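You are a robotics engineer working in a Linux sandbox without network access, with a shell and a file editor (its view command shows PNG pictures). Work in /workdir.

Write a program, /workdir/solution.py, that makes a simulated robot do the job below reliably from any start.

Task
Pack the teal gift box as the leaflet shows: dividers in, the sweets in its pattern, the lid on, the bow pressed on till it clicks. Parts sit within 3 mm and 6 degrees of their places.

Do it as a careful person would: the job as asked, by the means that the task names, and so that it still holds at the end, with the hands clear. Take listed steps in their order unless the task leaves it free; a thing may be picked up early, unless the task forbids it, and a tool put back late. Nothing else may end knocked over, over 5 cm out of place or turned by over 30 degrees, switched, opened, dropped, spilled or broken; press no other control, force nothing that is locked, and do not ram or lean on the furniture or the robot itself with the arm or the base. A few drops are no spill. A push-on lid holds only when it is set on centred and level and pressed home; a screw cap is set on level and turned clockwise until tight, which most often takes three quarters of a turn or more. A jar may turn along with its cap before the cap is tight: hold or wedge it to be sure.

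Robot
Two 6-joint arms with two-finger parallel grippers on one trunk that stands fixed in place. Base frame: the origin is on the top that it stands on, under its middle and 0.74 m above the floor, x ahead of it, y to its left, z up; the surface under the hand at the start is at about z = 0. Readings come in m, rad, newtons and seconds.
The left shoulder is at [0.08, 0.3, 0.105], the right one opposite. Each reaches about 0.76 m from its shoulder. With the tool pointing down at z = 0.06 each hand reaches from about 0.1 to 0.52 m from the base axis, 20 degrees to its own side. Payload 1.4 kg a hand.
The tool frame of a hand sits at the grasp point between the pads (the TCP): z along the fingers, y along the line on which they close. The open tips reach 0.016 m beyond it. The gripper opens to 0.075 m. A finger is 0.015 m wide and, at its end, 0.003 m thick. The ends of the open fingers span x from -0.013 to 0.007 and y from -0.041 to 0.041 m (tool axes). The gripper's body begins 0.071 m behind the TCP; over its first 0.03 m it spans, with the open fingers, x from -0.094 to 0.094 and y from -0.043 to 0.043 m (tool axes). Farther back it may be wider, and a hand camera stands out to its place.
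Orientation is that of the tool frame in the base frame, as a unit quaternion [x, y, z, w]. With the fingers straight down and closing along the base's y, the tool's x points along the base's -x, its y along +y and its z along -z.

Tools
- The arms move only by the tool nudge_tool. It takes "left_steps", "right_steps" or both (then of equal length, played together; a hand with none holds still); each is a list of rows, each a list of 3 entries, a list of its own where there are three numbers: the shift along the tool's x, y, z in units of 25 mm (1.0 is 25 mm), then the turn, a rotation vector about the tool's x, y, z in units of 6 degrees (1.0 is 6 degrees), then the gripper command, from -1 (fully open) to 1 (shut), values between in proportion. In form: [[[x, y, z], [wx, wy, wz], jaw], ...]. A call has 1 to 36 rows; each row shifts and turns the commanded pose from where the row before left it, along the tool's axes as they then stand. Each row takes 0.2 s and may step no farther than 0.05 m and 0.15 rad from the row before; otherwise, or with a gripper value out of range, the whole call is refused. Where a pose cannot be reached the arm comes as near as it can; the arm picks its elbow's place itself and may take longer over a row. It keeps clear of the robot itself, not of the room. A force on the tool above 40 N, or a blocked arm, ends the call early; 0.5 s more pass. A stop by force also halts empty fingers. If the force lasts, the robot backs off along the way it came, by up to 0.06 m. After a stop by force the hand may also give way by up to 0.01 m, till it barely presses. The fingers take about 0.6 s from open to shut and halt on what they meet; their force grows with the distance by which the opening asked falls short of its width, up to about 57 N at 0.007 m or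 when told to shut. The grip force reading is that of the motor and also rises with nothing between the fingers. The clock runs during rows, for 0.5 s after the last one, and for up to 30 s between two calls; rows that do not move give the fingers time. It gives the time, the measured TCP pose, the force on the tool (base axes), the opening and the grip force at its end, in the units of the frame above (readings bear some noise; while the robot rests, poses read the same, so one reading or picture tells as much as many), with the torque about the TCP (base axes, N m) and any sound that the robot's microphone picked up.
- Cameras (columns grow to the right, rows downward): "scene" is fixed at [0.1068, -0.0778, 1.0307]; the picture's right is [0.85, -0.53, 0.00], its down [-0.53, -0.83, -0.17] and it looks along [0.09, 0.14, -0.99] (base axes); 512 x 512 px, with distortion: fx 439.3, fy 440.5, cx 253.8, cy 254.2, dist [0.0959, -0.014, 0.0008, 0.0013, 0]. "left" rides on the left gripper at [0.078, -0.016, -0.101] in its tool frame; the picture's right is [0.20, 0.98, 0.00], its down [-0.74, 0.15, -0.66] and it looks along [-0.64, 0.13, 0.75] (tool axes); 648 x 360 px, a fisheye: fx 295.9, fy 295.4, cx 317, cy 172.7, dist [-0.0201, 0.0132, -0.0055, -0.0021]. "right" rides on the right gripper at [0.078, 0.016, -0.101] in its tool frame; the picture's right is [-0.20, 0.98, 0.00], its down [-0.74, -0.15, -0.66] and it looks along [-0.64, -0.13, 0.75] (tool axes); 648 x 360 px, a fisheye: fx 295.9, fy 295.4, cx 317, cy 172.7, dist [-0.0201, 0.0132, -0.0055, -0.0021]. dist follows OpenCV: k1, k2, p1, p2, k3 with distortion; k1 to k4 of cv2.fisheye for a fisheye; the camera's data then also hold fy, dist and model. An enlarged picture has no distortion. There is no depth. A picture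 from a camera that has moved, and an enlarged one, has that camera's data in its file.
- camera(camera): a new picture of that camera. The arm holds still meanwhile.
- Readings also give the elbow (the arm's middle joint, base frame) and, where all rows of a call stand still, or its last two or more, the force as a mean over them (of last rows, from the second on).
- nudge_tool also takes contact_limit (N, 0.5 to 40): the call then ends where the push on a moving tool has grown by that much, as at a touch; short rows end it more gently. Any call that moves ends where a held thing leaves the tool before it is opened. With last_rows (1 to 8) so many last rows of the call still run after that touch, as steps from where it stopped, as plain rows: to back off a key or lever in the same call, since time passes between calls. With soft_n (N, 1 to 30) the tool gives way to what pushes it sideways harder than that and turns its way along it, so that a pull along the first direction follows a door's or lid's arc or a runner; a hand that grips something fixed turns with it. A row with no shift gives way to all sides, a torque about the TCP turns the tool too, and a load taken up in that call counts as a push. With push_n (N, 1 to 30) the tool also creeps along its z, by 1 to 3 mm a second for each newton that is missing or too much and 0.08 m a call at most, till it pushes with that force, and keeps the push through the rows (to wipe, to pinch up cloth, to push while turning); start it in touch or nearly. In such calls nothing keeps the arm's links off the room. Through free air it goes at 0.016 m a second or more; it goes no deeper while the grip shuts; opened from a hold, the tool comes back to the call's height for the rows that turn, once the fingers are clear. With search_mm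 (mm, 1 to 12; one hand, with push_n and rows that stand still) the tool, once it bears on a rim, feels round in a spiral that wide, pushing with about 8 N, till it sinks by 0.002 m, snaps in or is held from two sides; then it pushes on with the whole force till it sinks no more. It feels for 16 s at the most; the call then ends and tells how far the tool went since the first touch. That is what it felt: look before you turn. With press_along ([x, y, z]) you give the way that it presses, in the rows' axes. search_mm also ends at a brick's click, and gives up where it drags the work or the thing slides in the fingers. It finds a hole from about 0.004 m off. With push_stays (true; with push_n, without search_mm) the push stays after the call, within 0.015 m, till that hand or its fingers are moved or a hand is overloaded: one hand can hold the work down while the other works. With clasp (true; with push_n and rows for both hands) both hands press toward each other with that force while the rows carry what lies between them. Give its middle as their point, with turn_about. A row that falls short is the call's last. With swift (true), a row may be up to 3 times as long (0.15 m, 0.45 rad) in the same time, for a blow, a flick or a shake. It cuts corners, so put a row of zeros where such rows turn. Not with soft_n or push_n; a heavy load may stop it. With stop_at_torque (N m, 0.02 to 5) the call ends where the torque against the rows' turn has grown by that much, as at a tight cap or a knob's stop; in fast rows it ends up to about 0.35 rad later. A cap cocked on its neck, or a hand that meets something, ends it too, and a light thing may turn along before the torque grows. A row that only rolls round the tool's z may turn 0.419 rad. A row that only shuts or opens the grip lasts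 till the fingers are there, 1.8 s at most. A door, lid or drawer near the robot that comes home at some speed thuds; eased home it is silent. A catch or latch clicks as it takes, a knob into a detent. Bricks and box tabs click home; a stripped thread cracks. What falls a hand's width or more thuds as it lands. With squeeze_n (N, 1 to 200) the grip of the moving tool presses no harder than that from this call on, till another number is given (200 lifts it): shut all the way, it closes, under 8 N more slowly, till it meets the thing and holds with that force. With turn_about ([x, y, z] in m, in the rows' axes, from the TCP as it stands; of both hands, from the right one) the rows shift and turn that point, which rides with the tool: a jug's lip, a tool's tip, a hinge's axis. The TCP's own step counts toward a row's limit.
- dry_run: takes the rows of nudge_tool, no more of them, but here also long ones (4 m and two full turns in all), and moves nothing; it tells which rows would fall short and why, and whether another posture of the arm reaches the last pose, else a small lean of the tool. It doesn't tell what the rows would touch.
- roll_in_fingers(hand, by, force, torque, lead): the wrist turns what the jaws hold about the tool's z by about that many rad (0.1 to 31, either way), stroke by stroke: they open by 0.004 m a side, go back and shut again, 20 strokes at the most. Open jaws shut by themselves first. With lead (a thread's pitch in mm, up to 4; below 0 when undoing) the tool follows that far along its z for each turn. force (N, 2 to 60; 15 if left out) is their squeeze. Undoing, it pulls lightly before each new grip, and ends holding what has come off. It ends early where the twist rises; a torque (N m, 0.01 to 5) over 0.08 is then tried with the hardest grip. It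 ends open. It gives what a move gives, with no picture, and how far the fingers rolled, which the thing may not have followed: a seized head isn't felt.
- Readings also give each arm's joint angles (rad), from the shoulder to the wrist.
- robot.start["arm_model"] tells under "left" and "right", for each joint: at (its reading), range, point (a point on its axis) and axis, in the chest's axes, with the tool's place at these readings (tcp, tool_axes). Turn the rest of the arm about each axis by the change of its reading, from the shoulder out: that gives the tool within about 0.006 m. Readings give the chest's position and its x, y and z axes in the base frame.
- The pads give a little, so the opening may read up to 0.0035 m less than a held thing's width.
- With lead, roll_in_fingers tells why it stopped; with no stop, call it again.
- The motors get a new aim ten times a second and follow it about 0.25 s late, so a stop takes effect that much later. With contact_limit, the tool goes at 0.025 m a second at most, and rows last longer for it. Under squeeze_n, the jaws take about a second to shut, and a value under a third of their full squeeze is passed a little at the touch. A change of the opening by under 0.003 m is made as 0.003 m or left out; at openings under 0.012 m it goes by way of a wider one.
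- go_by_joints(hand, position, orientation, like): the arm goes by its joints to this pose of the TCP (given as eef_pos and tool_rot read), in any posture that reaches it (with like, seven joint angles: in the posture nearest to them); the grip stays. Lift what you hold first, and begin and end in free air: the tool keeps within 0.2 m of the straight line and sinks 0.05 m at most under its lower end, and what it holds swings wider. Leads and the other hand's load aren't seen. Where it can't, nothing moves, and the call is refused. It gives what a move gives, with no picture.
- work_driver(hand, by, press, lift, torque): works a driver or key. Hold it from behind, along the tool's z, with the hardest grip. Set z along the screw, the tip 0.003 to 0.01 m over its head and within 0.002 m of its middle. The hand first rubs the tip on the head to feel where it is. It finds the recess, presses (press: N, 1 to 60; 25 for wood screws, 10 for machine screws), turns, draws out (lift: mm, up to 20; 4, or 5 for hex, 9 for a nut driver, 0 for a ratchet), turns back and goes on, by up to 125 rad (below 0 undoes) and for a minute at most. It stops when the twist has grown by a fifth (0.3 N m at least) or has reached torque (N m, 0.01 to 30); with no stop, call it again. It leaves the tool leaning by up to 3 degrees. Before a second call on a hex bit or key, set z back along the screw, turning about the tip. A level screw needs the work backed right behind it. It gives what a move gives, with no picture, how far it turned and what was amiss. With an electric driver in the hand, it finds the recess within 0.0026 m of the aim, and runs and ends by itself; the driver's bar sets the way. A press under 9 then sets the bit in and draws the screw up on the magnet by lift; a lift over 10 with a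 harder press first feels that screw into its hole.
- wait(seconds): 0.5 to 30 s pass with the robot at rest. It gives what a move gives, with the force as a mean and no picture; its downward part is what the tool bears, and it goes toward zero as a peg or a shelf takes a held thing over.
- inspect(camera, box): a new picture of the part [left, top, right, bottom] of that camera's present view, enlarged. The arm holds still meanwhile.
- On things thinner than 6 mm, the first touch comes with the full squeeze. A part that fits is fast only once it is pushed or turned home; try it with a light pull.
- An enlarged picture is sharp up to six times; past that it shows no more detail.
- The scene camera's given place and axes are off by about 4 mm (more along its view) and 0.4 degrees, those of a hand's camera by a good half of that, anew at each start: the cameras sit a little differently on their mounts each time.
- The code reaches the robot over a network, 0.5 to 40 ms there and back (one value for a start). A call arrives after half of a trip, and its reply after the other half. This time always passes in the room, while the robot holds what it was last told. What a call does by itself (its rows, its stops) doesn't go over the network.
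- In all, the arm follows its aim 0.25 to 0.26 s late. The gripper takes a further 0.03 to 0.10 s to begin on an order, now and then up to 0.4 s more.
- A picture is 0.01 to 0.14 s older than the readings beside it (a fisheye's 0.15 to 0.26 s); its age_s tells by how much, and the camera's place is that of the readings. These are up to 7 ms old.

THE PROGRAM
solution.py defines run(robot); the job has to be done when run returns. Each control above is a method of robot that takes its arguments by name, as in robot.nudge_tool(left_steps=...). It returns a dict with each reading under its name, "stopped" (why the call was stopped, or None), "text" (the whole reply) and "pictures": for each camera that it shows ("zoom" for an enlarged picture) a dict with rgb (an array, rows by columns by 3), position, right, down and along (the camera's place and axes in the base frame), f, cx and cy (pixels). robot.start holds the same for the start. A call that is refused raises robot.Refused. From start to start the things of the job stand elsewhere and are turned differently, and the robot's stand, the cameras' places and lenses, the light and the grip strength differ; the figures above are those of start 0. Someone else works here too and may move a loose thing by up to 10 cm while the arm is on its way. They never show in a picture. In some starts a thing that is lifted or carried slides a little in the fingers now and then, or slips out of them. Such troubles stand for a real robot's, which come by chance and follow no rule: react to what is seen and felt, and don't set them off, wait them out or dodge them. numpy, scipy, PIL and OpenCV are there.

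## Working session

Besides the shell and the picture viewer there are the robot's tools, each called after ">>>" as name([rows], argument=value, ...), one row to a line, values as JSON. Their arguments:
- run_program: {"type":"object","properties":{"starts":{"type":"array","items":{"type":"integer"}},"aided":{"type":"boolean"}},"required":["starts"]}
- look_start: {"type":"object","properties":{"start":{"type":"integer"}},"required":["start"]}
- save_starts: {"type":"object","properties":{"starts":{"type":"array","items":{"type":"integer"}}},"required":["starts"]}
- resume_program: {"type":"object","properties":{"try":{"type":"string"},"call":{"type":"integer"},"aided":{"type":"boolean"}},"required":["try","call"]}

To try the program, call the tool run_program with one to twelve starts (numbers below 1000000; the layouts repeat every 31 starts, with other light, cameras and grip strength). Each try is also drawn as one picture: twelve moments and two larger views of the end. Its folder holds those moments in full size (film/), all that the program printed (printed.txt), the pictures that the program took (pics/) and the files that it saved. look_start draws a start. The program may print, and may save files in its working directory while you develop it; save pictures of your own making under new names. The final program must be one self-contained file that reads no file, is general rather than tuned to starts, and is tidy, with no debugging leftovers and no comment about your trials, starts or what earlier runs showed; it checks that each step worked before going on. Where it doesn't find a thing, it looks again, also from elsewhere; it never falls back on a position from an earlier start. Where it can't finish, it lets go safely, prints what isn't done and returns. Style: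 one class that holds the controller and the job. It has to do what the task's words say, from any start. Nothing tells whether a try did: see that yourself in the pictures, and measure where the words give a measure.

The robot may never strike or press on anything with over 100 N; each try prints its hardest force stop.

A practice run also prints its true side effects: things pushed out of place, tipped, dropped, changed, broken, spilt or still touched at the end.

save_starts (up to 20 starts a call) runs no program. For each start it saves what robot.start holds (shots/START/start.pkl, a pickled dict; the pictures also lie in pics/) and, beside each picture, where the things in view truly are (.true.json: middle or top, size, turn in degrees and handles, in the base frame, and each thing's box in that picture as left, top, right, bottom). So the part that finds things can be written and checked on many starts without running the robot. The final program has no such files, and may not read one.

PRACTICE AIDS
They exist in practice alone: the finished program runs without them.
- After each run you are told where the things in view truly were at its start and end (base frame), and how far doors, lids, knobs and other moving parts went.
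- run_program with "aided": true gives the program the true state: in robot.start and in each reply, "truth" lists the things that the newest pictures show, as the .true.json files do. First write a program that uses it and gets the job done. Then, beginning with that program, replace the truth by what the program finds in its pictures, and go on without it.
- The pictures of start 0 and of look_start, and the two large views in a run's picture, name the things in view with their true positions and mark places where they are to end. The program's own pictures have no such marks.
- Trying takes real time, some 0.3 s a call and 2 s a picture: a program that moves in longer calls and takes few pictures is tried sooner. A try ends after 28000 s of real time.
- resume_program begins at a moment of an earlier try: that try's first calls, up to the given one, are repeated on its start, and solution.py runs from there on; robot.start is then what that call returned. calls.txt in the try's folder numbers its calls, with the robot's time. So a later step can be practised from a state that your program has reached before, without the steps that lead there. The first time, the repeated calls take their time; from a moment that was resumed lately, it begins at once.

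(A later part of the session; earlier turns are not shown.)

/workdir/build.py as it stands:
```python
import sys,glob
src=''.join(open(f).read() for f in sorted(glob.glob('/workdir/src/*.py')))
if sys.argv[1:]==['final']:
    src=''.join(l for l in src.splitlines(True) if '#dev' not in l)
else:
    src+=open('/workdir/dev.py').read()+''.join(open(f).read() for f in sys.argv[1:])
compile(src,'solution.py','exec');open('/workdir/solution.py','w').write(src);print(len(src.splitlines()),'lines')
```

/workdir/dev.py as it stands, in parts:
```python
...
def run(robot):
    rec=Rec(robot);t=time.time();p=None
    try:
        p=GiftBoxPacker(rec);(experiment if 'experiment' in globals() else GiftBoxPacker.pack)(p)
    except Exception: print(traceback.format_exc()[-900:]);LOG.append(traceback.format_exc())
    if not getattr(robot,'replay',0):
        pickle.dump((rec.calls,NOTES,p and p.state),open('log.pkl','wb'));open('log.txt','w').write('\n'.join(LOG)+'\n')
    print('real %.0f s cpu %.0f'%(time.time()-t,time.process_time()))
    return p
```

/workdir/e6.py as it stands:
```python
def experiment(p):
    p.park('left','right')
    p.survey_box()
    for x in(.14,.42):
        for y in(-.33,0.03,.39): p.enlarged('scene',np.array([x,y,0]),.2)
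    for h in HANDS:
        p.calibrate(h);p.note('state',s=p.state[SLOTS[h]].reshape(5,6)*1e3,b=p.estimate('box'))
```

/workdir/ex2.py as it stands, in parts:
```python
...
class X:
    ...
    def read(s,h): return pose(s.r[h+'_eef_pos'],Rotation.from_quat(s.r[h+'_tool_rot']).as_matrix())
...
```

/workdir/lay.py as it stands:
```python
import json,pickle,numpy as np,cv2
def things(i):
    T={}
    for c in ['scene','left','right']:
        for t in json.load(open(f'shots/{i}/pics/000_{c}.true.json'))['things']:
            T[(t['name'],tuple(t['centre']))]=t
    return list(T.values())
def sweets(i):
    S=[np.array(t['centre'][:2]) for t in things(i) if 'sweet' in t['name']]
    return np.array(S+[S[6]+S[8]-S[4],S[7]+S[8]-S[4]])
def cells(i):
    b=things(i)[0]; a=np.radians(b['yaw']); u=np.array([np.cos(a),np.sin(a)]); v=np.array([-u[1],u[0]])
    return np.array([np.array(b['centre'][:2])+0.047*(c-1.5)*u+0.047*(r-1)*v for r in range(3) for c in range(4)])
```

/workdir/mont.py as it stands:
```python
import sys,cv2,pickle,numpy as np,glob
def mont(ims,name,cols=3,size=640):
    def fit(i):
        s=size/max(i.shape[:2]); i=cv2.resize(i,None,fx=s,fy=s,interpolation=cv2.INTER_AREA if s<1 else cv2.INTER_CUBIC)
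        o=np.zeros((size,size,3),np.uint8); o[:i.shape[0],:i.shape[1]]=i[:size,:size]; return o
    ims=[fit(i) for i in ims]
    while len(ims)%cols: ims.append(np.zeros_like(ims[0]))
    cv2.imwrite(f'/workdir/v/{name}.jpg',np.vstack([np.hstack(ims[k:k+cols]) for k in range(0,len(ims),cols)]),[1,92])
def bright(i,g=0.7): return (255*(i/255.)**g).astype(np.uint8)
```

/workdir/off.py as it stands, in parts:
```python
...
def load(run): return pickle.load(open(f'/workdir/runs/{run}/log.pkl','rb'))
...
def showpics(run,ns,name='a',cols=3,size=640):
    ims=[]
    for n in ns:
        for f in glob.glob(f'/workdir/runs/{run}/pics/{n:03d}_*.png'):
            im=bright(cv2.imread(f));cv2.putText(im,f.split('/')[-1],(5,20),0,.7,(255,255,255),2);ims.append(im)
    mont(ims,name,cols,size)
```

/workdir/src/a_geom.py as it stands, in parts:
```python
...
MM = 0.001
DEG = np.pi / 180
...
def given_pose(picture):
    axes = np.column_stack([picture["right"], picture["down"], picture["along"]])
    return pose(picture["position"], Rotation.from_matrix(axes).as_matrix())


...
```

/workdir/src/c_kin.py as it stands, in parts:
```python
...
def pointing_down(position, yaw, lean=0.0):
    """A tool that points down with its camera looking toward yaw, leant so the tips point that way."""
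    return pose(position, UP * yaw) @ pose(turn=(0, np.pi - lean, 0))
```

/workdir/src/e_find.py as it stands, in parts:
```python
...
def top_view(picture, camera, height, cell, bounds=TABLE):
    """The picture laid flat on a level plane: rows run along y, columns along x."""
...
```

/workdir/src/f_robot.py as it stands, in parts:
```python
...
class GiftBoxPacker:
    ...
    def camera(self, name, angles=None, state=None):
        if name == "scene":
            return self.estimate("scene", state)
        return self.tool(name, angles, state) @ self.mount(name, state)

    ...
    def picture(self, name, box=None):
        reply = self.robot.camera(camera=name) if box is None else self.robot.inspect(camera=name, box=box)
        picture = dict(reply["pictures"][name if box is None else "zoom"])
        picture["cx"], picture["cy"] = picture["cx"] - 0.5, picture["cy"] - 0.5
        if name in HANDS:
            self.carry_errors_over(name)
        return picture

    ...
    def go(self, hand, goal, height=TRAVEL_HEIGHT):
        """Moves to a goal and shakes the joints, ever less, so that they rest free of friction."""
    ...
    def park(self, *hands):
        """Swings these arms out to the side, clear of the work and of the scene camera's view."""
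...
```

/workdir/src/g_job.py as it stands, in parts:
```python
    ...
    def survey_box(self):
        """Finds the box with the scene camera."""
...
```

```bash
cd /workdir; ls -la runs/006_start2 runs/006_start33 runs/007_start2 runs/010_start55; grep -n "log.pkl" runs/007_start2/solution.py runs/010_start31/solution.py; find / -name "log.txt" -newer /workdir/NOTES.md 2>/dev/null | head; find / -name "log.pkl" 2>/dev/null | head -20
```

```text
runs/006_start2:
total 128632
drwxr-xr-x  4 agent agent      4096 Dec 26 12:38 .
drwxr-xr-x 18 agent agent      4096 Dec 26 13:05 ..
-rw-r--r--  1 agent agent      3475 Jan  1  1970 calls.txt
drwxr-xr-x  2 agent agent      4096 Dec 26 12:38 film
-rw-r--r--  1 agent agent   1130776 Jan  1  1970 film.png
-rw-r--r--  1 agent agent 130527536 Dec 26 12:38 log.pkl
drwxr-xr-x  2 agent agent     12288 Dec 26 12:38 pics
-rw-r--r--  1 agent agent     12298 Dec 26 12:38 printed.txt
-rw-r--r--  1 agent agent      3918 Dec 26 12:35 solution.py

runs/006_start33:
total 128612
drwxr-xr-x  4 agent agent      4096 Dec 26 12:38 .
drwxr-xr-x 18 agent agent      4096 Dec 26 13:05 ..
-rw-r--r--  1 agent agent      3471 Jan  1  1970 calls.txt
drwxr-xr-x  2 agent agent      4096 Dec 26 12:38 film
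-rw-r--r--  1 agent agent   1112576 Jan  1  1970 film.png
-rw-r--r--  1 agent agent 130527472 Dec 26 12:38 log.pkl
drwxr-xr-x  2 agent agent     12288 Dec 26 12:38 pics
-rw-r--r--  1 agent agent     12299 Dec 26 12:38 printed.txt
-rw-r--r--  1 agent agent      3918 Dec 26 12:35 solution.py

runs/007_start2:
total 23552
drwxr-xr-x  4 agent agent     4096 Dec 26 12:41 .
drwxr-xr-x 18 agent agent     4096 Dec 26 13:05 ..
-rw-r--r--  1 agent agent      723 Jan  1  1970 calls.txt
drwxr-xr-x  2 agent agent     4096 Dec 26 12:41 film
-rw-r--r--  1 agent agent  1037010 Jan  1  1970 film.png
-rw-r--r--  1 agent agent 23045003 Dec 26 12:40 log.pkl
drwxr-xr-x  2 agent agent     4096 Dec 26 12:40 pics
-rw-r--r--  1 agent agent     2825 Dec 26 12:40 printed.txt
-rw-r--r--  1 agent agent     3586 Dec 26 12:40 solution.py

runs/010_start55:
total 1188
drwxr-xr-x  4 agent agent    4096 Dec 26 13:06 .
drwxr-xr-x 18 agent agent    4096 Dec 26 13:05 ..
-rw-r--r--  1 agent agent     629 Jan  1  1970 calls.txt
drwxr-xr-x  2 agent agent    4096 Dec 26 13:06 film
-rw-r--r--  1 agent agent 1143803 Jan  1  1970 film.png
drwxr-xr-x  2 agent agent    4096 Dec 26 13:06 pics
-rw-r--r--  1 agent agent      16 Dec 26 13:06 printed.txt
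-rw-r--r--  1 agent agent   44123 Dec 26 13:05 solution.py
runs/007_start2/solution.py:34:    def save(s): pickle.dump((s.robot.start.get('arm_model'),s.log),open('log.pkl','wb'))
runs/010_start31/solution.py:914:        pickle.dump((rec.calls,NOTES,p and p.state),open('log.pkl','wb'));open('log.txt','w').write('\n'.join(LOG)+'\n')
/workdir/runs/006_start2/log.pkl
/workdir/runs/006_start33/log.pkl
/workdir/runs/007_start2/log.pkl
/workdir/runs/004_start2/log.pkl
/workdir/runs/005_start2/log.pkl
```

```bash
cd /workdir; sed -i "s/if not getattr(robot,'replay',0):/if type(robot).__name__!='Fake':/" dev.py; python build.py e6.py; cat bx0.py | head -60; ls runs/005_start2/pics | grep png | tr '\n' ' '; echo; ls runs/007_start2/pics | grep png | tr '\n' ' '; cat runs/010_start31/pics/005_zoom.json
```

```text
923 lines
exec(open('src/a_geom.py').read())
import pickle
np.set_printoptions(precision=2,suppress=True,linewidth=170)
def groups(run):
    am,log=pickle.load(open(f'runs/{run}/log.pkl','rb'))
    G=[];new=True
    for e in log:
        if e[0]=='pic':
            e[2]['cx']-=.5;e[2]['cy']-=.5
            if new: G.append([])
            G[-1].append(e);new=False
        else: new=True
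    return am,G
def draw(pic,T,segs,im=None,col=(0,0,255),s=1):
    if im is None: im=cv2.resize((255*(pic['rgb'][...,::-1]/255.)**0.7).astype(np.uint8),None,fx=s,fy=s,interpolation=cv2.INTER_CUBIC)
    for a,b in segs:
        P=apply(T,np.linspace(a,b,30)); uv=project(pic,P)
        if np.abs(uv).max()<2e4: cv2.polylines(im,[np.round(((uv+.5)*s-.5)*16).astype(np.int32)],False,col,1,cv2.LINE_AA,4)
    return im
def rect(a,b,z):
    c=np.array([[a,b,z],[-a,b,z],[-a,-b,z],[a,-b,z]])*MM
    return [(c[i],c[(i+1)%4]) for i in range(4)]
exec(open('src/b_fit.py').read())
def ring(a,b,z): return [(sx*a*MM,sy*b*MM,z*MM) for sx in(-1,1) for sy in(-1,1)]
def show(pic,T,solids,im=None,blockers=(),s=1,col=(0,0,255)):
    if im is None: im=draw(pic,T,[],s=s)
    P,N=outline(pic,T,solids,blockers)
    for u in project(pic,apply(T,P)): cv2.circle(im,tuple(np.round(((u+.5)*s-.5)*16).astype(int).tolist()),12,col,-1,cv2.LINE_AA,4)
    return im
from scipy.spatial import cKDTree
def toolpose(r,h): return pose(r[h+'_eef_pos'],Rotation.from_quat(r[h+'_tool_rot']).as_matrix())
def geofit(items,make,x0,sig,colour,reaches,verbose=True):
    """items: list of dict(pics=[(pic,extra)],T,cov); make(x,extra)->solids. joint fit of x and poses"""
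    x=np.array(x0,float);n=len(x)
    for it in items: it.setdefault('T0',it['T'].copy())
    for reach in reaches:
        H=np.diag(1/np.array(sig,float)**2);g=H@(np.array(x0)-x);back=[];allm=[]
        for it in items:
            A=[];Bm=[];m=[]
            for pic,extra in it['pics']:
                S=make(x,extra);bl=pic.get('bl',())
                P,N=outline(pic,it['T'],S,bl,5.)
                if len(P)<3: continue
                px=project(pic,apply(it['T'],P));off=find_edges(pic,colour,px,N,reach*max(1,pic['f']/700));ok=np.isfinite(off)
                P,N,px,off=P[ok],N[ok],px[ok],off[ok]
                if len(P)<3: continue
                Jx=[]
                for k in range(n):
                    xx=x.copy();xx[k]+=0.05
                    P2,N2=outline(pic,it['T'],make(xx,extra),(),1.5,1.);p2=project(pic,apply(it['T'],P2));d,i=cKDTree(p2).query(px)
                    Jx.append(np.where((d<2)&((N2[i]*N).sum(1)>0.999),((p2[i]-px)*N2[i]).sum(1)/0.05,0))
                A.append(np.array(Jx).T.reshape(len(P),n));Bm.append(pixel_slopes(pic,it['T'],P,N));m.append(off)
            if not m: continue
            A=np.concatenate(A);Bm=np.concatenate(Bm);m=np.concatenate(m);sc=max(0.25*reach,0.5);w=1/(1+(m/sc)**2)**2/sc**2/4
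            W=np.linalg.inv(it['cov']);Hp=Bm.T@(Bm*w[:,None])+W;gp=Bm.T@(w*m)-W@step_of(inv(it['T0'])@it['T']);C=A.T@(Bm*w[:,None])
            H+=A.T@(A*w[:,None])-C@np.linalg.solve(Hp,C.T);g+=A.T@(w*m)-C@np.linalg.solve(Hp,gp);back.append((it,Hp,gp,C));allm.append(m);it['med']=np.median(abs(m))
        dx=np.linalg.solve(H,g);x+=dx
        for it,Hp,gp,C in back: it['T']=stepped(it['T'],np.linalg.solve(Hp,gp-C.T@dx))
        if verbose: print(reach,x,'med',np.median(abs(np.concatenate(allm))).round(3))
    if verbose: print('sd',np.sqrt(np.diag(np.linalg.inv(H))))
000_left.png 000_right.png 000_scene.png 002_left.png 003_zoom.png 004_zoom.png 005_zoom.png 008_left.png 009_zoom.png 010_zoom.png 011_zoom.png 014_left.png 015_zoom.png 016_zoom.png 017_zoom.png 021_left.png 022_zoom.png 023_zoom.png 025_left.png 026_zoom.png 027_zoom.png 028_zoom.png 029_zoom.png 033_left.png 034_zoom.png 035_zoom.png 036_zoom.png 037_zoom.png 041_left.png 042_zoom.png 043_zoom.png 048_right.png 049_zoom.png 050_zoom.png 051_zoom.png 054_right.png 055_zoom.png 056_zoom.png 057_zoom.png 
000_left.png 000_right.png 000_scene.png 006_right.png 007_zoom.png 008_zoom.png 010_right.png 011_zoom.png 012_zoom.png 015_right.png 016_zoom.png 017_zoom.png 022_left.png 023_zoom.png 025_left.png 026_zoom.png 028_left.png 029_zoom.png 032_left.png 033_zoom.png 035_left.png 036_zoom.png 038_scene.png 040_left.png 042_left.png 043_zoom.png {"position": [0.0043, -0.1463, 0.9931], "right": [0.8304, -0.5572, 0.0], "down": [-0.5308, -0.7912, -0.3038], "along": [0.1692, 0.2522, -0.9528], "f": 1346.1, "cx": -24.3, "cy": -267.3, "age_s": 0.093}
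```

>>> run_program(starts=[31,46])

```text
start 31: the program ran to its end; ended at 88 s after 34 calls; force stops 0; side effects: none; picture: runs/011_start31/film.png
truly, at the start (base frame, m): teal gift box middle [0.16, 0.069, 0.013], turned 81.0 degrees; long divider middle [0.168, 0.349, 0.017], turned -69.0 degrees; long divider middle [0.201, 0.362, 0.017], turned -69.0 degrees; short divider middle [0.234, 0.375, 0.017], turned -69.0 degrees; short divider middle [0.266, 0.387, 0.017], turned -69.0 degrees; short divider middle [0.299, 0.4, 0.017], turned -69.0 degrees; chocolate sweet middle [0.179, -0.108, 0.019], turned -86.0 degrees; chocolate sweet middle [0.183, -0.168, 0.019], turned -49.0 degrees; chocolate sweet middle [0.187, -0.228, 0.019], turned -12.0 degrees; chocolate sweet middle [0.192, -0.288, 0.019], turned 25.0 degrees; coconut sweet middle [0.239, -0.104, 0.019], turned -49.0 degrees; coconut sweet middle [0.243, -0.164, 0.019], turned -12.0 degrees; coconut sweet middle [0.247, -0.223, 0.019], turned 25.0 degrees; coconut sweet middle [0.252, -0.283, 0.019], turned 62.0 degrees; pink sweet middle [0.299, -0.099, 0.019], turned -12.0 degrees; pink sweet middle [0.303, -0.159, 0.019], turned 25.0 degrees
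truly, at the end (base frame, m): teal gift box middle [0.16, 0.069, 0.013], turned 81.0 degrees; long divider middle [0.168, 0.349, 0.017], turned -69.0 degrees; long divider middle [0.201, 0.362, 0.017], turned -69.0 degrees; short divider middle [0.234, 0.375, 0.017], turned -69.0 degrees; short divider middle [0.266, 0.387, 0.017], turned -69.0 degrees; short divider middle [0.299, 0.4, 0.017], turned -69.0 degrees; chocolate sweet middle [0.179, -0.108, 0.019], turned -86.0 degrees; chocolate sweet middle [0.183, -0.168, 0.019], turned -49.0 degrees; chocolate sweet middle [0.187, -0.228, 0.019], turned -12.0 degrees; chocolate sweet middle [0.192, -0.288, 0.019], turned 25.0 degrees; coconut sweet middle [0.239, -0.104, 0.019], turned -49.0 degrees; coconut sweet middle [0.243, -0.164, 0.019], turned -12.0 degrees; coconut sweet middle [0.247, -0.223, 0.019], turned 25.0 degrees; coconut sweet middle [0.252, -0.283, 0.019], turned 62.0 degrees; pink sweet middle [0.299, -0.099, 0.019], turned -12.0 degrees; pink sweet middle [0.303, -0.159, 0.019], turned 25.0 degrees
real 65 s cpu 3

start 46: the program ran to its end; ended at 86 s after 35 calls; force stops 0; side effects: none; picture: runs/011_start46/film.png
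truly, at the start (base frame, m): teal gift box middle [0.252, 0.186, 0.013], turned 88.0 degrees; long divider middle [0.143, 0.427, 0.017], turned -77.0 degrees; long divider middle [0.177, 0.434, 0.017], turned -77.0 degrees; short divider middle [0.211, 0.442, 0.017], turned -77.0 degrees; short divider middle [0.246, 0.45, 0.017], turned -77.0 degrees; short divider middle [0.28, 0.457, 0.017], turned -77.0 degrees; chocolate sweet middle [0.168, 0.02, 0.019], turned -89.0 degrees; chocolate sweet middle [0.168, -0.04, 0.019], turned -52.0 degrees; chocolate sweet middle [0.169, -0.1, 0.019], turned -15.0 degrees; chocolate sweet middle [0.17, -0.16, 0.019], turned 22.0 degrees; coconut sweet middle [0.228, 0.02, 0.019], turned -52.0 degrees; coconut sweet middle [0.228, -0.04, 0.019], turned -15.0 degrees; coconut sweet middle [0.229, -0.1, 0.019], turned 22.0 degrees; coconut sweet middle [0.23, -0.16, 0.019], turned 59.0 degrees; pink sweet middle [0.288, 0.021, 0.019], turned -15.0 degrees; pink sweet middle [0.288, -0.039, 0.019], turned 22.0 degrees
truly, at the end (base frame, m): teal gift box middle [0.252, 0.186, 0.013], turned 88.0 degrees; long divider middle [0.143, 0.427, 0.017], turned -77.0 degrees; long divider middle [0.177, 0.434, 0.017], turned -77.0 degrees; short divider middle [0.211, 0.442, 0.017], turned -77.0 degrees; short divider middle [0.246, 0.45, 0.017], turned -77.0 degrees; short divider middle [0.28, 0.457, 0.017], turned -77.0 degrees; chocolate sweet middle [0.168, 0.02, 0.019], turned -89.0 degrees; chocolate sweet middle [0.168, -0.04, 0.019], turned -52.0 degrees; chocolate sweet middle [0.169, -0.1, 0.019], turned -15.0 degrees; chocolate sweet middle [0.17, -0.16, 0.019], turned 22.0 degrees; coconut sweet middle [0.228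, 0.02, 0.019], turned -52.0 degrees; coconut sweet middle [0.228, -0.04, 0.019], turned -15.0 degrees; coconut sweet middle [0.229, -0.1, 0.019], turned 22.0 degrees; coconut sweet middle [0.23, -0.16, 0.019], turned 59.0 degrees; pink sweet middle [0.288, 0.021, 0.019], turned -15.0 degrees; pink sweet middle [0.288, -0.039, 0.019], turned 22.0 degrees
real 64 s cpu 3
```

```bash
cd /workdir; cat runs/011_start31/log.txt runs/011_start46/log.txt; python -c "
exec(open('off.py').read())
showpics('005_start2',[9,10,11,15,16,17,41,42,43],'a',3,600)
"
```

```text
2 t5 box score=0.888 T=[145.  67.   0.] [ 0.  0. 81.]
3 t5 fit teal 003_zoom share 0.98 n 283 d [ 4.3 -1.2 -8.3] [ 1.2 -1.1  0.4] sd [14.6 14.5  8. ]
13 t17 fit dark 013_zoom share 0.78 n 103 d [ 1.7  3.5 -1.6] [-0.3 -0.5 -0.1] sd [2.1 2.1 2. ]
13 t17 fit teal 012_left share 0.99 n 363 d [11.8  5.8  3.5] [2.5 1.4 0.5] sd [13.8 13.   7.5]
16 t23 fit dark 016_zoom share 0.61 n 83 d [-0.1  0.  -0.1] [-0.  -0.1  0. ] sd [0.2 0.2 0.3]
16 t23 fit teal 015_left share 0.87 n 276 d [ 0.2 -0.6  0.7] [-0.2  0.3 -0.2] sd [2.2 2.  1.8]
20 t34 fit dark 020_zoom share 0.67 n 83 d [-0.   0.1 -0. ] [-0.  -0.1  0. ] sd [0.2 0.1 0.3]
20 t34 fit teal 019_left share 1.00 n 376 d [-0.9 -0.9 -0.6] [ 0.6  0.4 -0.1] sd [2.2 2.3 1.8]
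21 t41 state s=[[ 19.2  13.5  -5.7 -11.8  44.7   9.9]
 [  0.    6.6  -2.3  17.6  30.1  -0.4]
 [ -0.1  -0.3  -0.1   3.8  -2.8   0. ]
 [ -0.8   0.1   0.6   3.1  -5.6   1.5]
 [ -3.5   0.7   1.8   8.9  -2.4  -0.7]] b=[161.3  65.6  -0.1] [ 0.1  0.  81.4]
25 t55 fit dark 025_zoom share 0.82 n 107 d [ 4.3  0.7 -6. ] [ 0.  -0.4  0.1] sd [2.1 2.1 2. ]
25 t55 fit teal 024_right share 0.97 n 247 d [19.7 19.8  4. ] [ 1.7 -3.6 -3.1] sd [12.9 14.3 10. ]
28 t62 fit dark 028_zoom share 0.62 n 82 d [ 0.   0.1 -0.2] [ 0.  -0.1  0. ] sd [0.2 0.2 0.3]
28 t62 fit teal 027_right share 1.00 n 322 d [1.7 1.8 0. ] [-0.1 -0.9 -0.3] sd [2.3 2.1 2. ]
32 t73 fit dark 032_zoom share 0.74 n 99 d [-0.1 -0.  -0. ] [ 0.  -0.1  0. ] sd [0.1 0.1 0.3]
32 t73 fit teal 031_right share 0.89 n 347 d [ 3.6 -1.2  0.5] [-1.1  0.1 -0.1] sd [2.1 2.  1.8]
34 t88 state s=[[-21.    3.3  12.5  40.3  30.8 -68.1]
 [  0.    1.8  10.5  74.6 100.2   1.5]
 [  0.4  -0.1   0.2  -1.    1.4   0. ]
 [ -0.2  -2.    0.    3.1   7.7   1.8]
 [  0.1   0.1   7.4   6.4   0.6  -1.8]] b=[156.8  65.8  -0.1] [ 0.1 -0.  81.1]
2 t5 box score=0.817 T=[250. 172.   0.] [ 0.  0. 87.]
3 t5 fit teal 003_zoom share 0.99 n 280 d [ 5.  -3.2 -8.3] [ 0.5 -0.3  1.4] sd [14.7 14.8  8.1]
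13 t15 fit dark 013_zoom share 0.69 n 85 d [-1.6  0.5  0.3] [-0.1 -0.  -0. ] sd [2.1 2.1 2. ]
13 t15 fit teal 012_left share 0.97 n 365 d [19.8 10.   2.6] [ 2.5 -0.7  1.3] sd [12.6 13.5  7. ]
16 t21 fit dark 016_zoom share 0.66 n 88 d [-0.  -0.  -0.4] [-0.1 -0.1  0. ] sd [0.2 0.2 0.4]
16 t21 fit teal 015_left share 0.97 n 286 d [ 2.2 -0.5  0.8] [-0.   0.2 -0.2] sd [2.2 2.  1.8]
20 t33 fit dark 020_zoom share 0.67 n 84 d [ 0.   0.  -0.1] [-0.  -0.1 -0. ] sd [0.2 0.1 0.4]
20 t33 fit teal 019_left share 0.97 n 337 d [ 0.7 -2.  -1.2] [-0.8  0.3 -0.1] sd [2.2 2.3 1.8]
21 t38 state s=[[ 27.2   7.   -9.  -35.4   8.4   5. ]
 [  0.    0.7  -4.6  17.3   5.4  -0.1]
 [ -0.   -0.3  -0.2   2.2  -0.4   0. ]
 [ -0.4  -0.5   0.8   3.6   6.6   1.3]
 [ -0.3  -1.   -1.1   1.9   1.   -0.9]] b=[259.4 179.6  -0. ] [ 0.1 -0.  88.4]
26 t57 fit dark 026_zoom share 0.70 n 85 d [-1.5  0.8 -1.5] [ 0.  -0.6 -0.2] sd [2.1 2.1 2. ]
26 t57 fit teal 025_right share 0.99 n 395 d [ 9.7 11.3  4.1] [ 1.8 -1.3 -0.4] sd [13.6 17.3 14.7]
29 t63 fit dark 029_zoom share 0.92 n 119 d [ 0.   0.1 -0. ] [-0.1 -0.1 -0.1] sd [0.2 0.2 0.4]
29 t63 fit teal 028_right share 0.96 n 313 d [-1.2  0.9  0.6] [ 0.7  0.2 -0.4] sd [2.5 2.2 1.9]
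33 t73 fit dark 033_zoom share 0.69 n 87 d [-0.  0.  0.] [-0.1 -0.1  0. ] sd [0.2 0.1 0.3]
33 t73 fit teal 032_right share 0.82 n 323 d [3.1 0.5 2.8] [-0.4 -0.7  0. ] sd [2.3 2.2 1.8]
35 t86 state s=[[ -3.2   5.9   4.4   2.2  34.7 -22. ]
 [  0.    1.9  -4.1  -7.3  30.9   0.5]
 [  0.1  -0.3  -0.2   0.3   1.    0. ]
 [  0.6  -0.8  -1.4  -4.3   4.1   0.5]
 [ -0.8  -1.    0.1   6.9  -3.1   0.3]] b=[258.4 182.3   0. ] [ 0.1 -0.  88.1]
```

View /workdir/v/a.jpg

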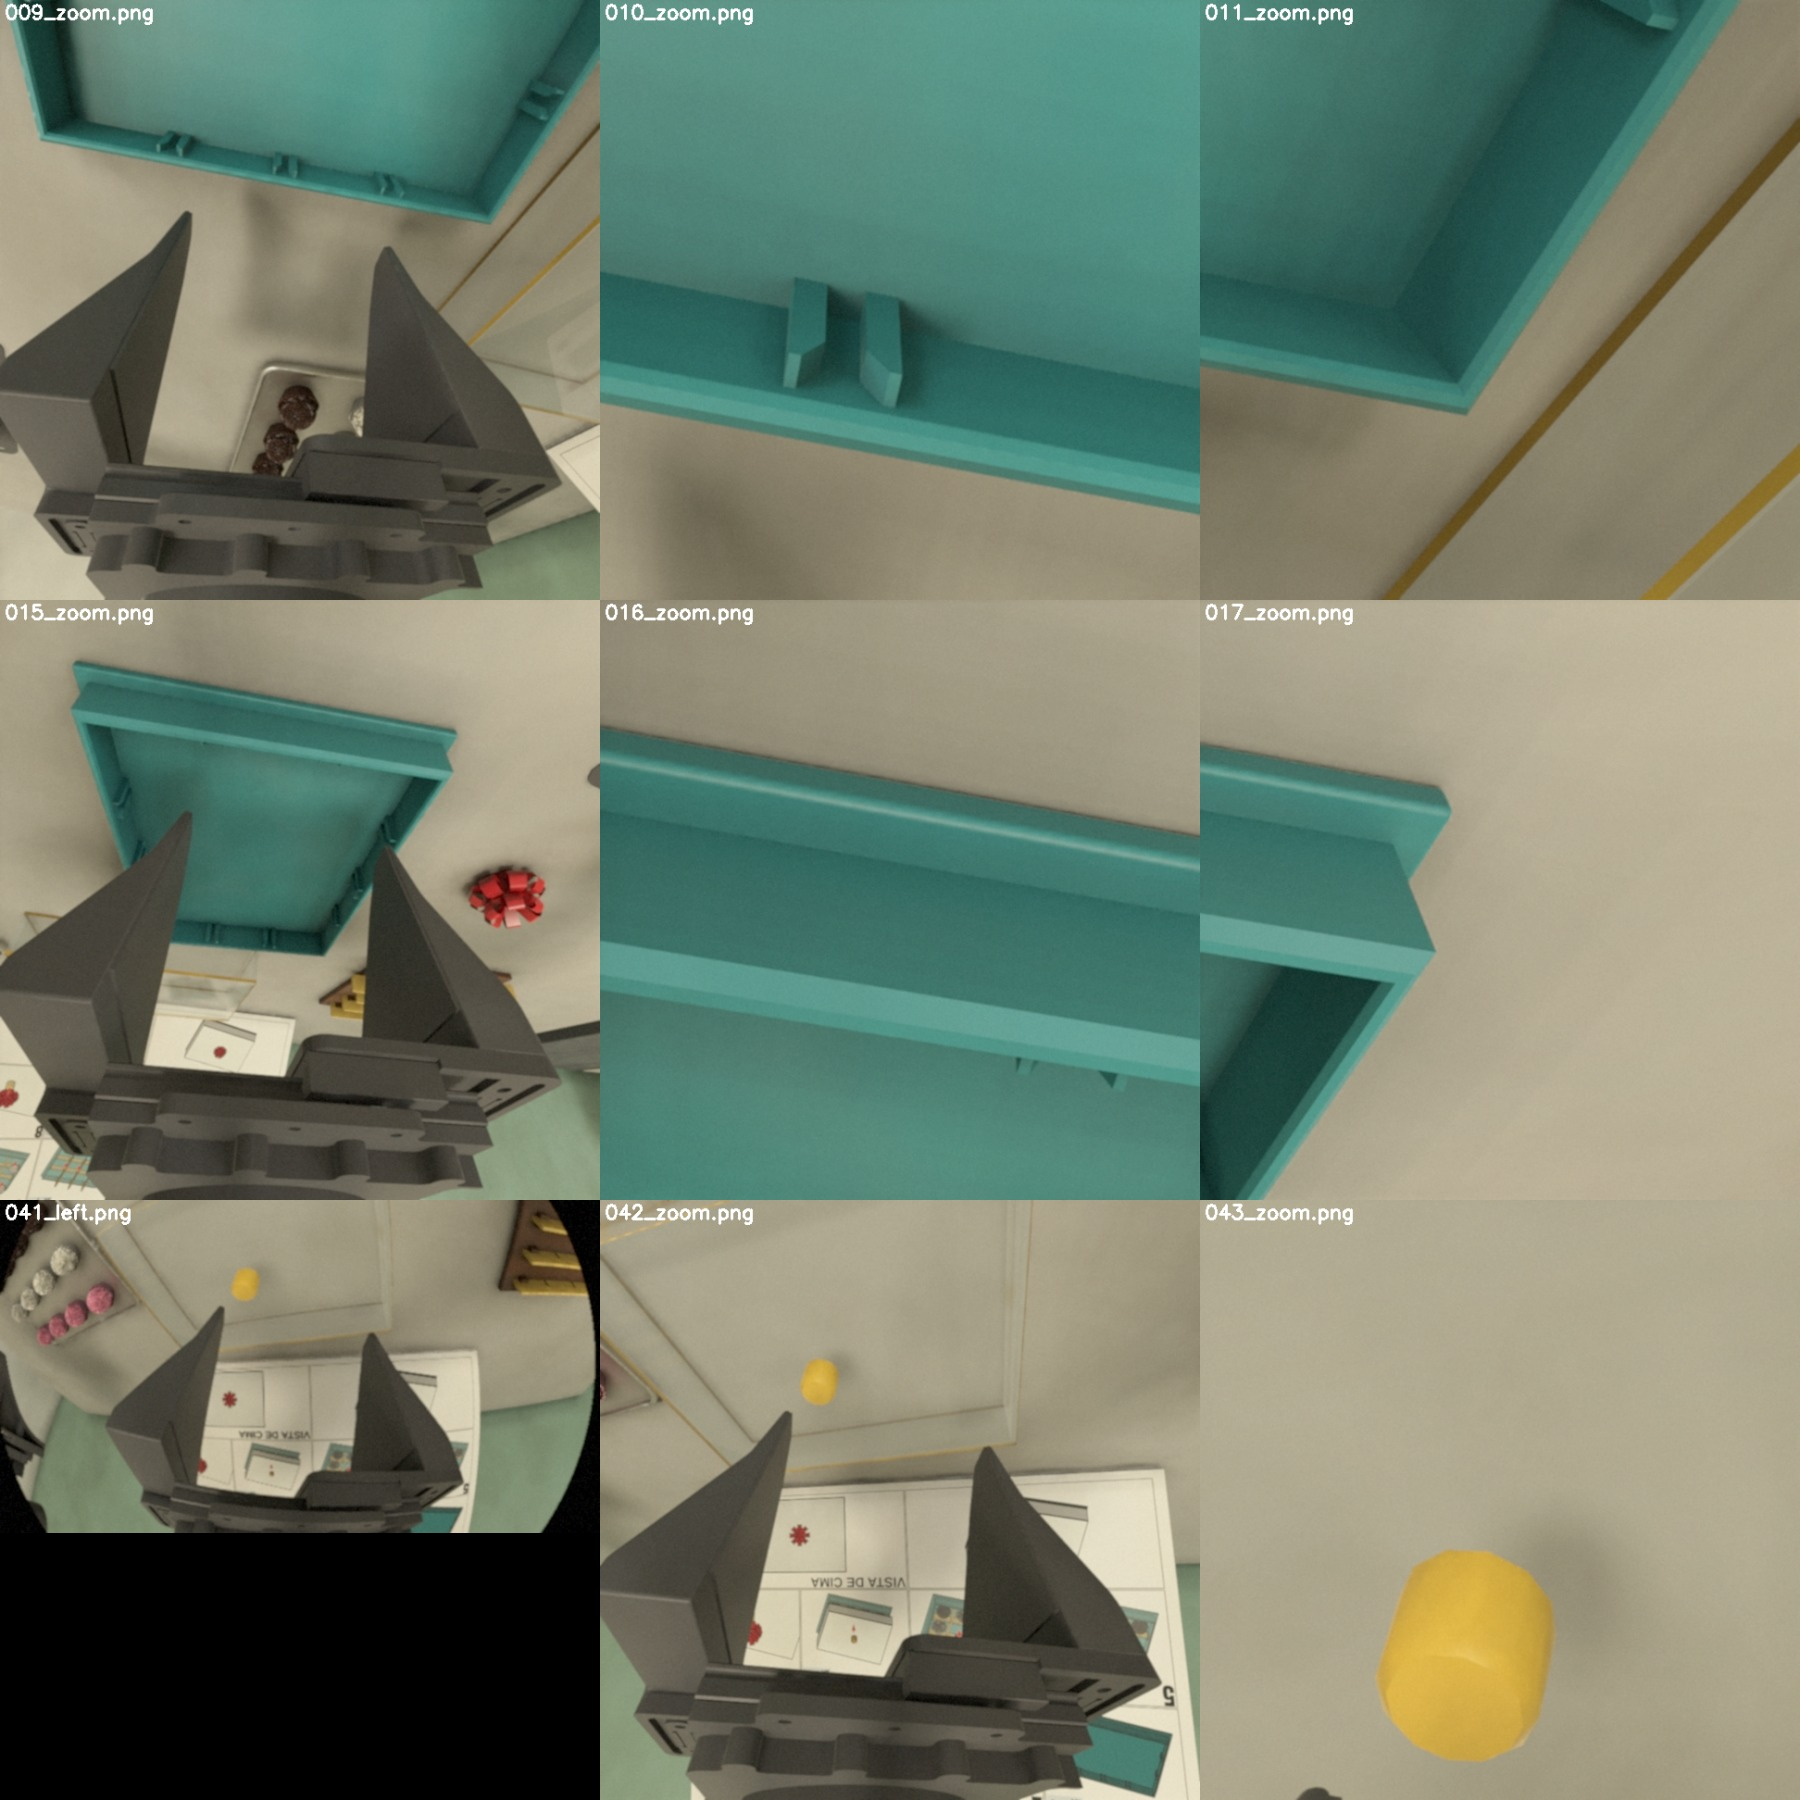

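```bash
cd /workdir; python -c "
exec(open('off.py').read())
showpics('005_start2',[22,23,26,27],'a',4,450)
showpics('007_start2',[23,26,29,33,36,43],'b',3,600)
"; python - <<'E'
import cv2,numpy as np
a=cv2.imread('/workdir/v/a.jpg');b=cv2.imread('/workdir/v/b.jpg');cv2.imwrite('/workdir/v/a.jpg',np.vstack([a,b]))
E
```

```text
(no output)
```

View /workdir/v/a.jpg

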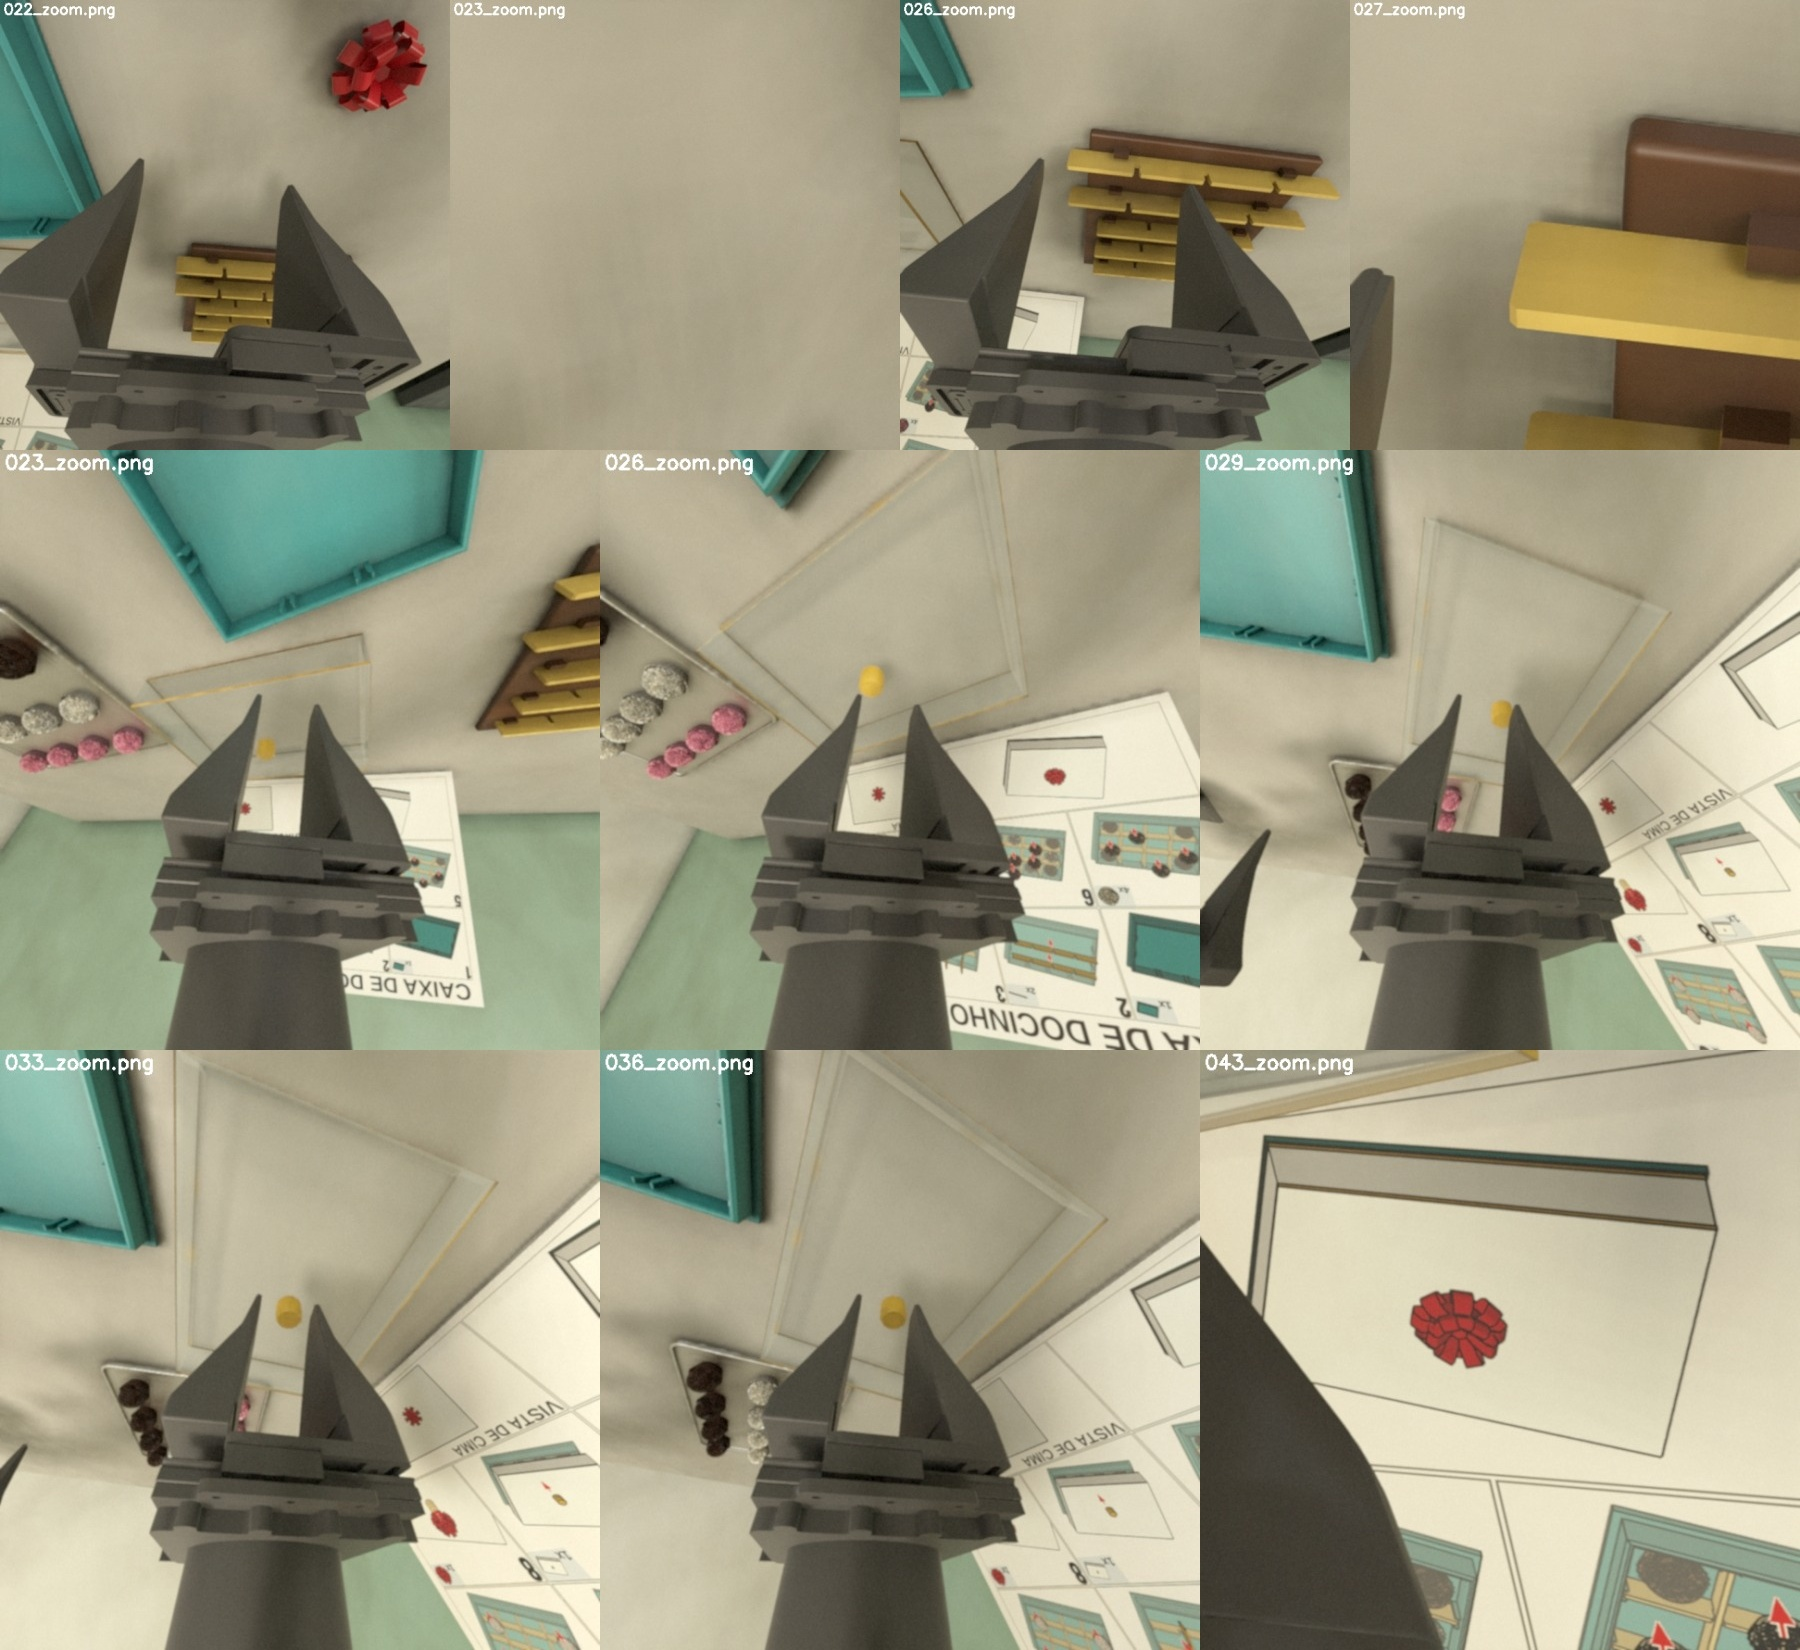

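```bash
cd /workdir; cat >> off.py <<'E'
def jpic(run,id):
    p=json.load(open(f'/workdir/runs/{run}/pics/{id}.json'));p['rgb']=cv2.imread(f'/workdir/runs/{run}/pics/{id}.png')[...,::-1].copy();p['cx']-=.5;p['cy']-=.5;return p
E
cat > t12.py <<'E'
exec(open('off.py').read())
import lay
ims=[]
for s in (31,35,41,46,53,55,61,38):
    run=f'010_start{s}';ids=sorted(f.split('/')[-1][:-4] for f in glob.glob(f'runs/{run}/pics/*_zoom.png') if json.load(open(f[:-3]+'json'))['position'][2]>.4)
    c=lay.sweets(s%31).mean(0);best=None
    for id in ids[-6:]:
        p=jpic(run,id);v=top_view(p,given_pose(p),0.019,0.75*MM,(c-.15,c+.15))
        if best is None: best=v;continue
        m=v['seen']&~best['seen'];best['rgb'][m]=v['rgb'][m];best['seen']|=m
    ims.append(best['rgb'][...,::-1])
mont(ims,'a',4,450)
E
python t12.py
```

```text
(no output)
```

View /workdir/v/a.jpg

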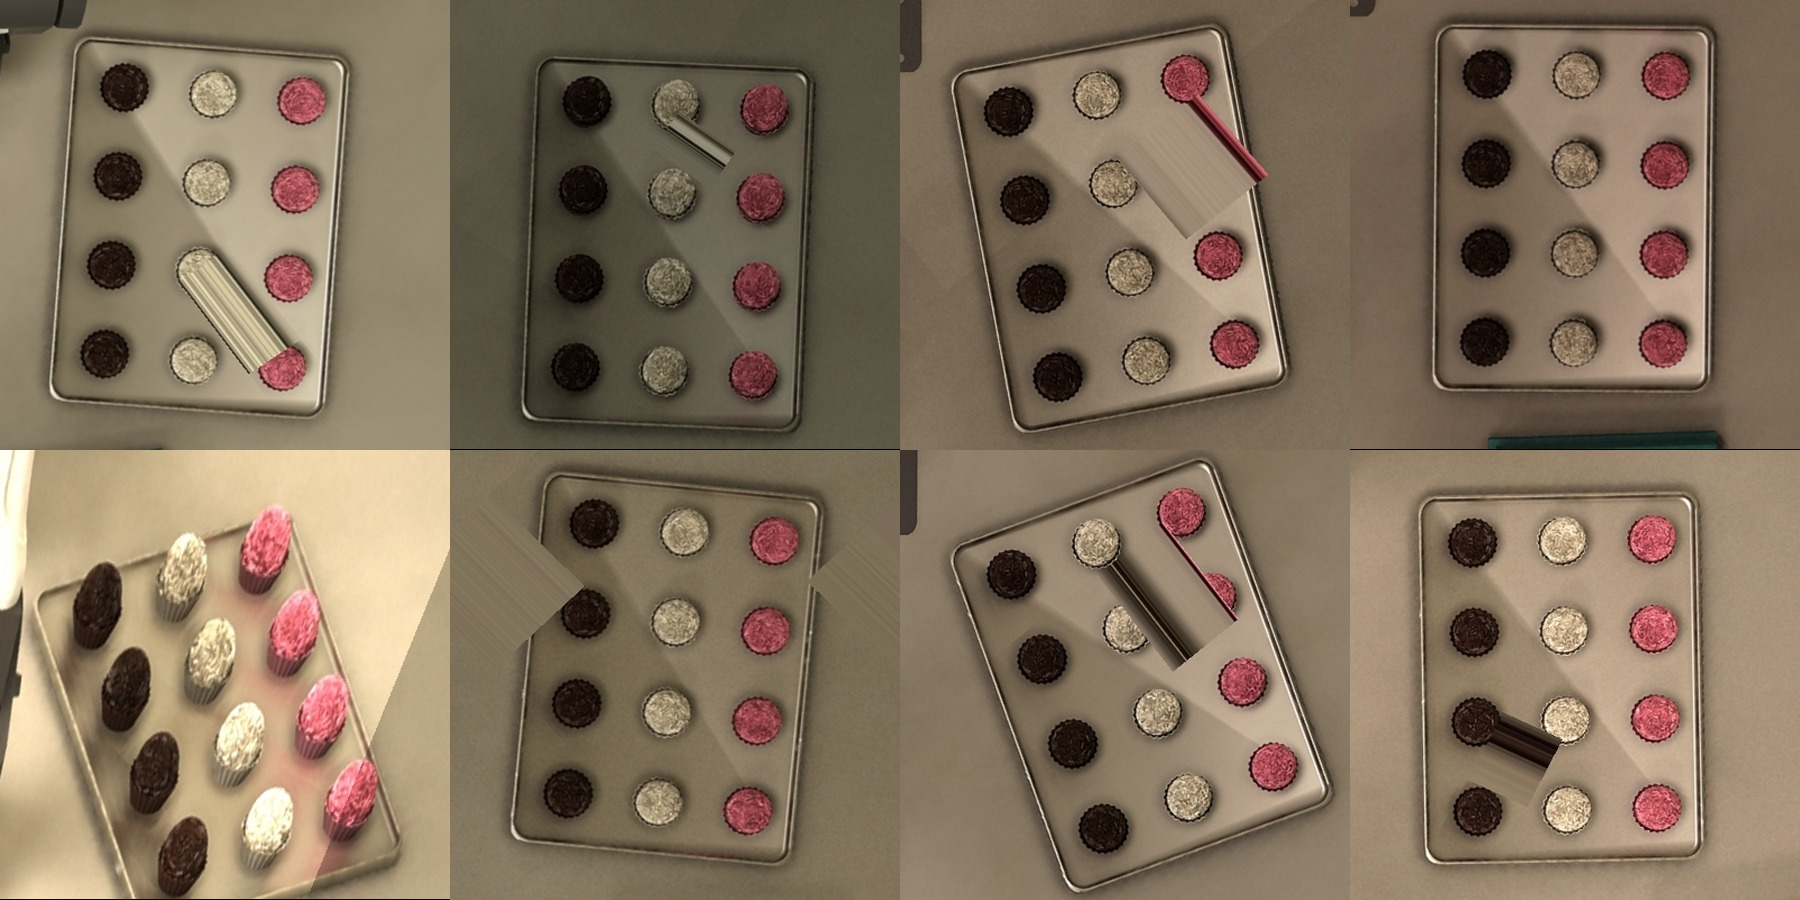

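```bash
cd /workdir
cat > e7.py <<'E'
def experiment(p):
    p.park('left','right')
    p.picture('scene')
    for x in(0,166,332):
        for y in(0,166,332): p.picture('scene',[x,y,x+180,y+180])
    p.survey_box()
    for h,sg in (('left',1),('right',-1)):
        foot=p.arms[h].chain['points'][0]
        for r,lean,z in((.17,0,.14),(.33,10,.14)):
            for a in(50,-5,-55):
                a=a*sg*DEG
                if p.go(h,pointing_down((foot[0]+r*np.cos(a),foot[1]+r*np.sin(a),z),a,lean*DEG),.14):
                    q=p.picture(h);p.note('view',pictures=[q],cam=p.camera(h),hand=h)
        p.park(h)
E
python build.py e7.py
```

```text
930 lines
```

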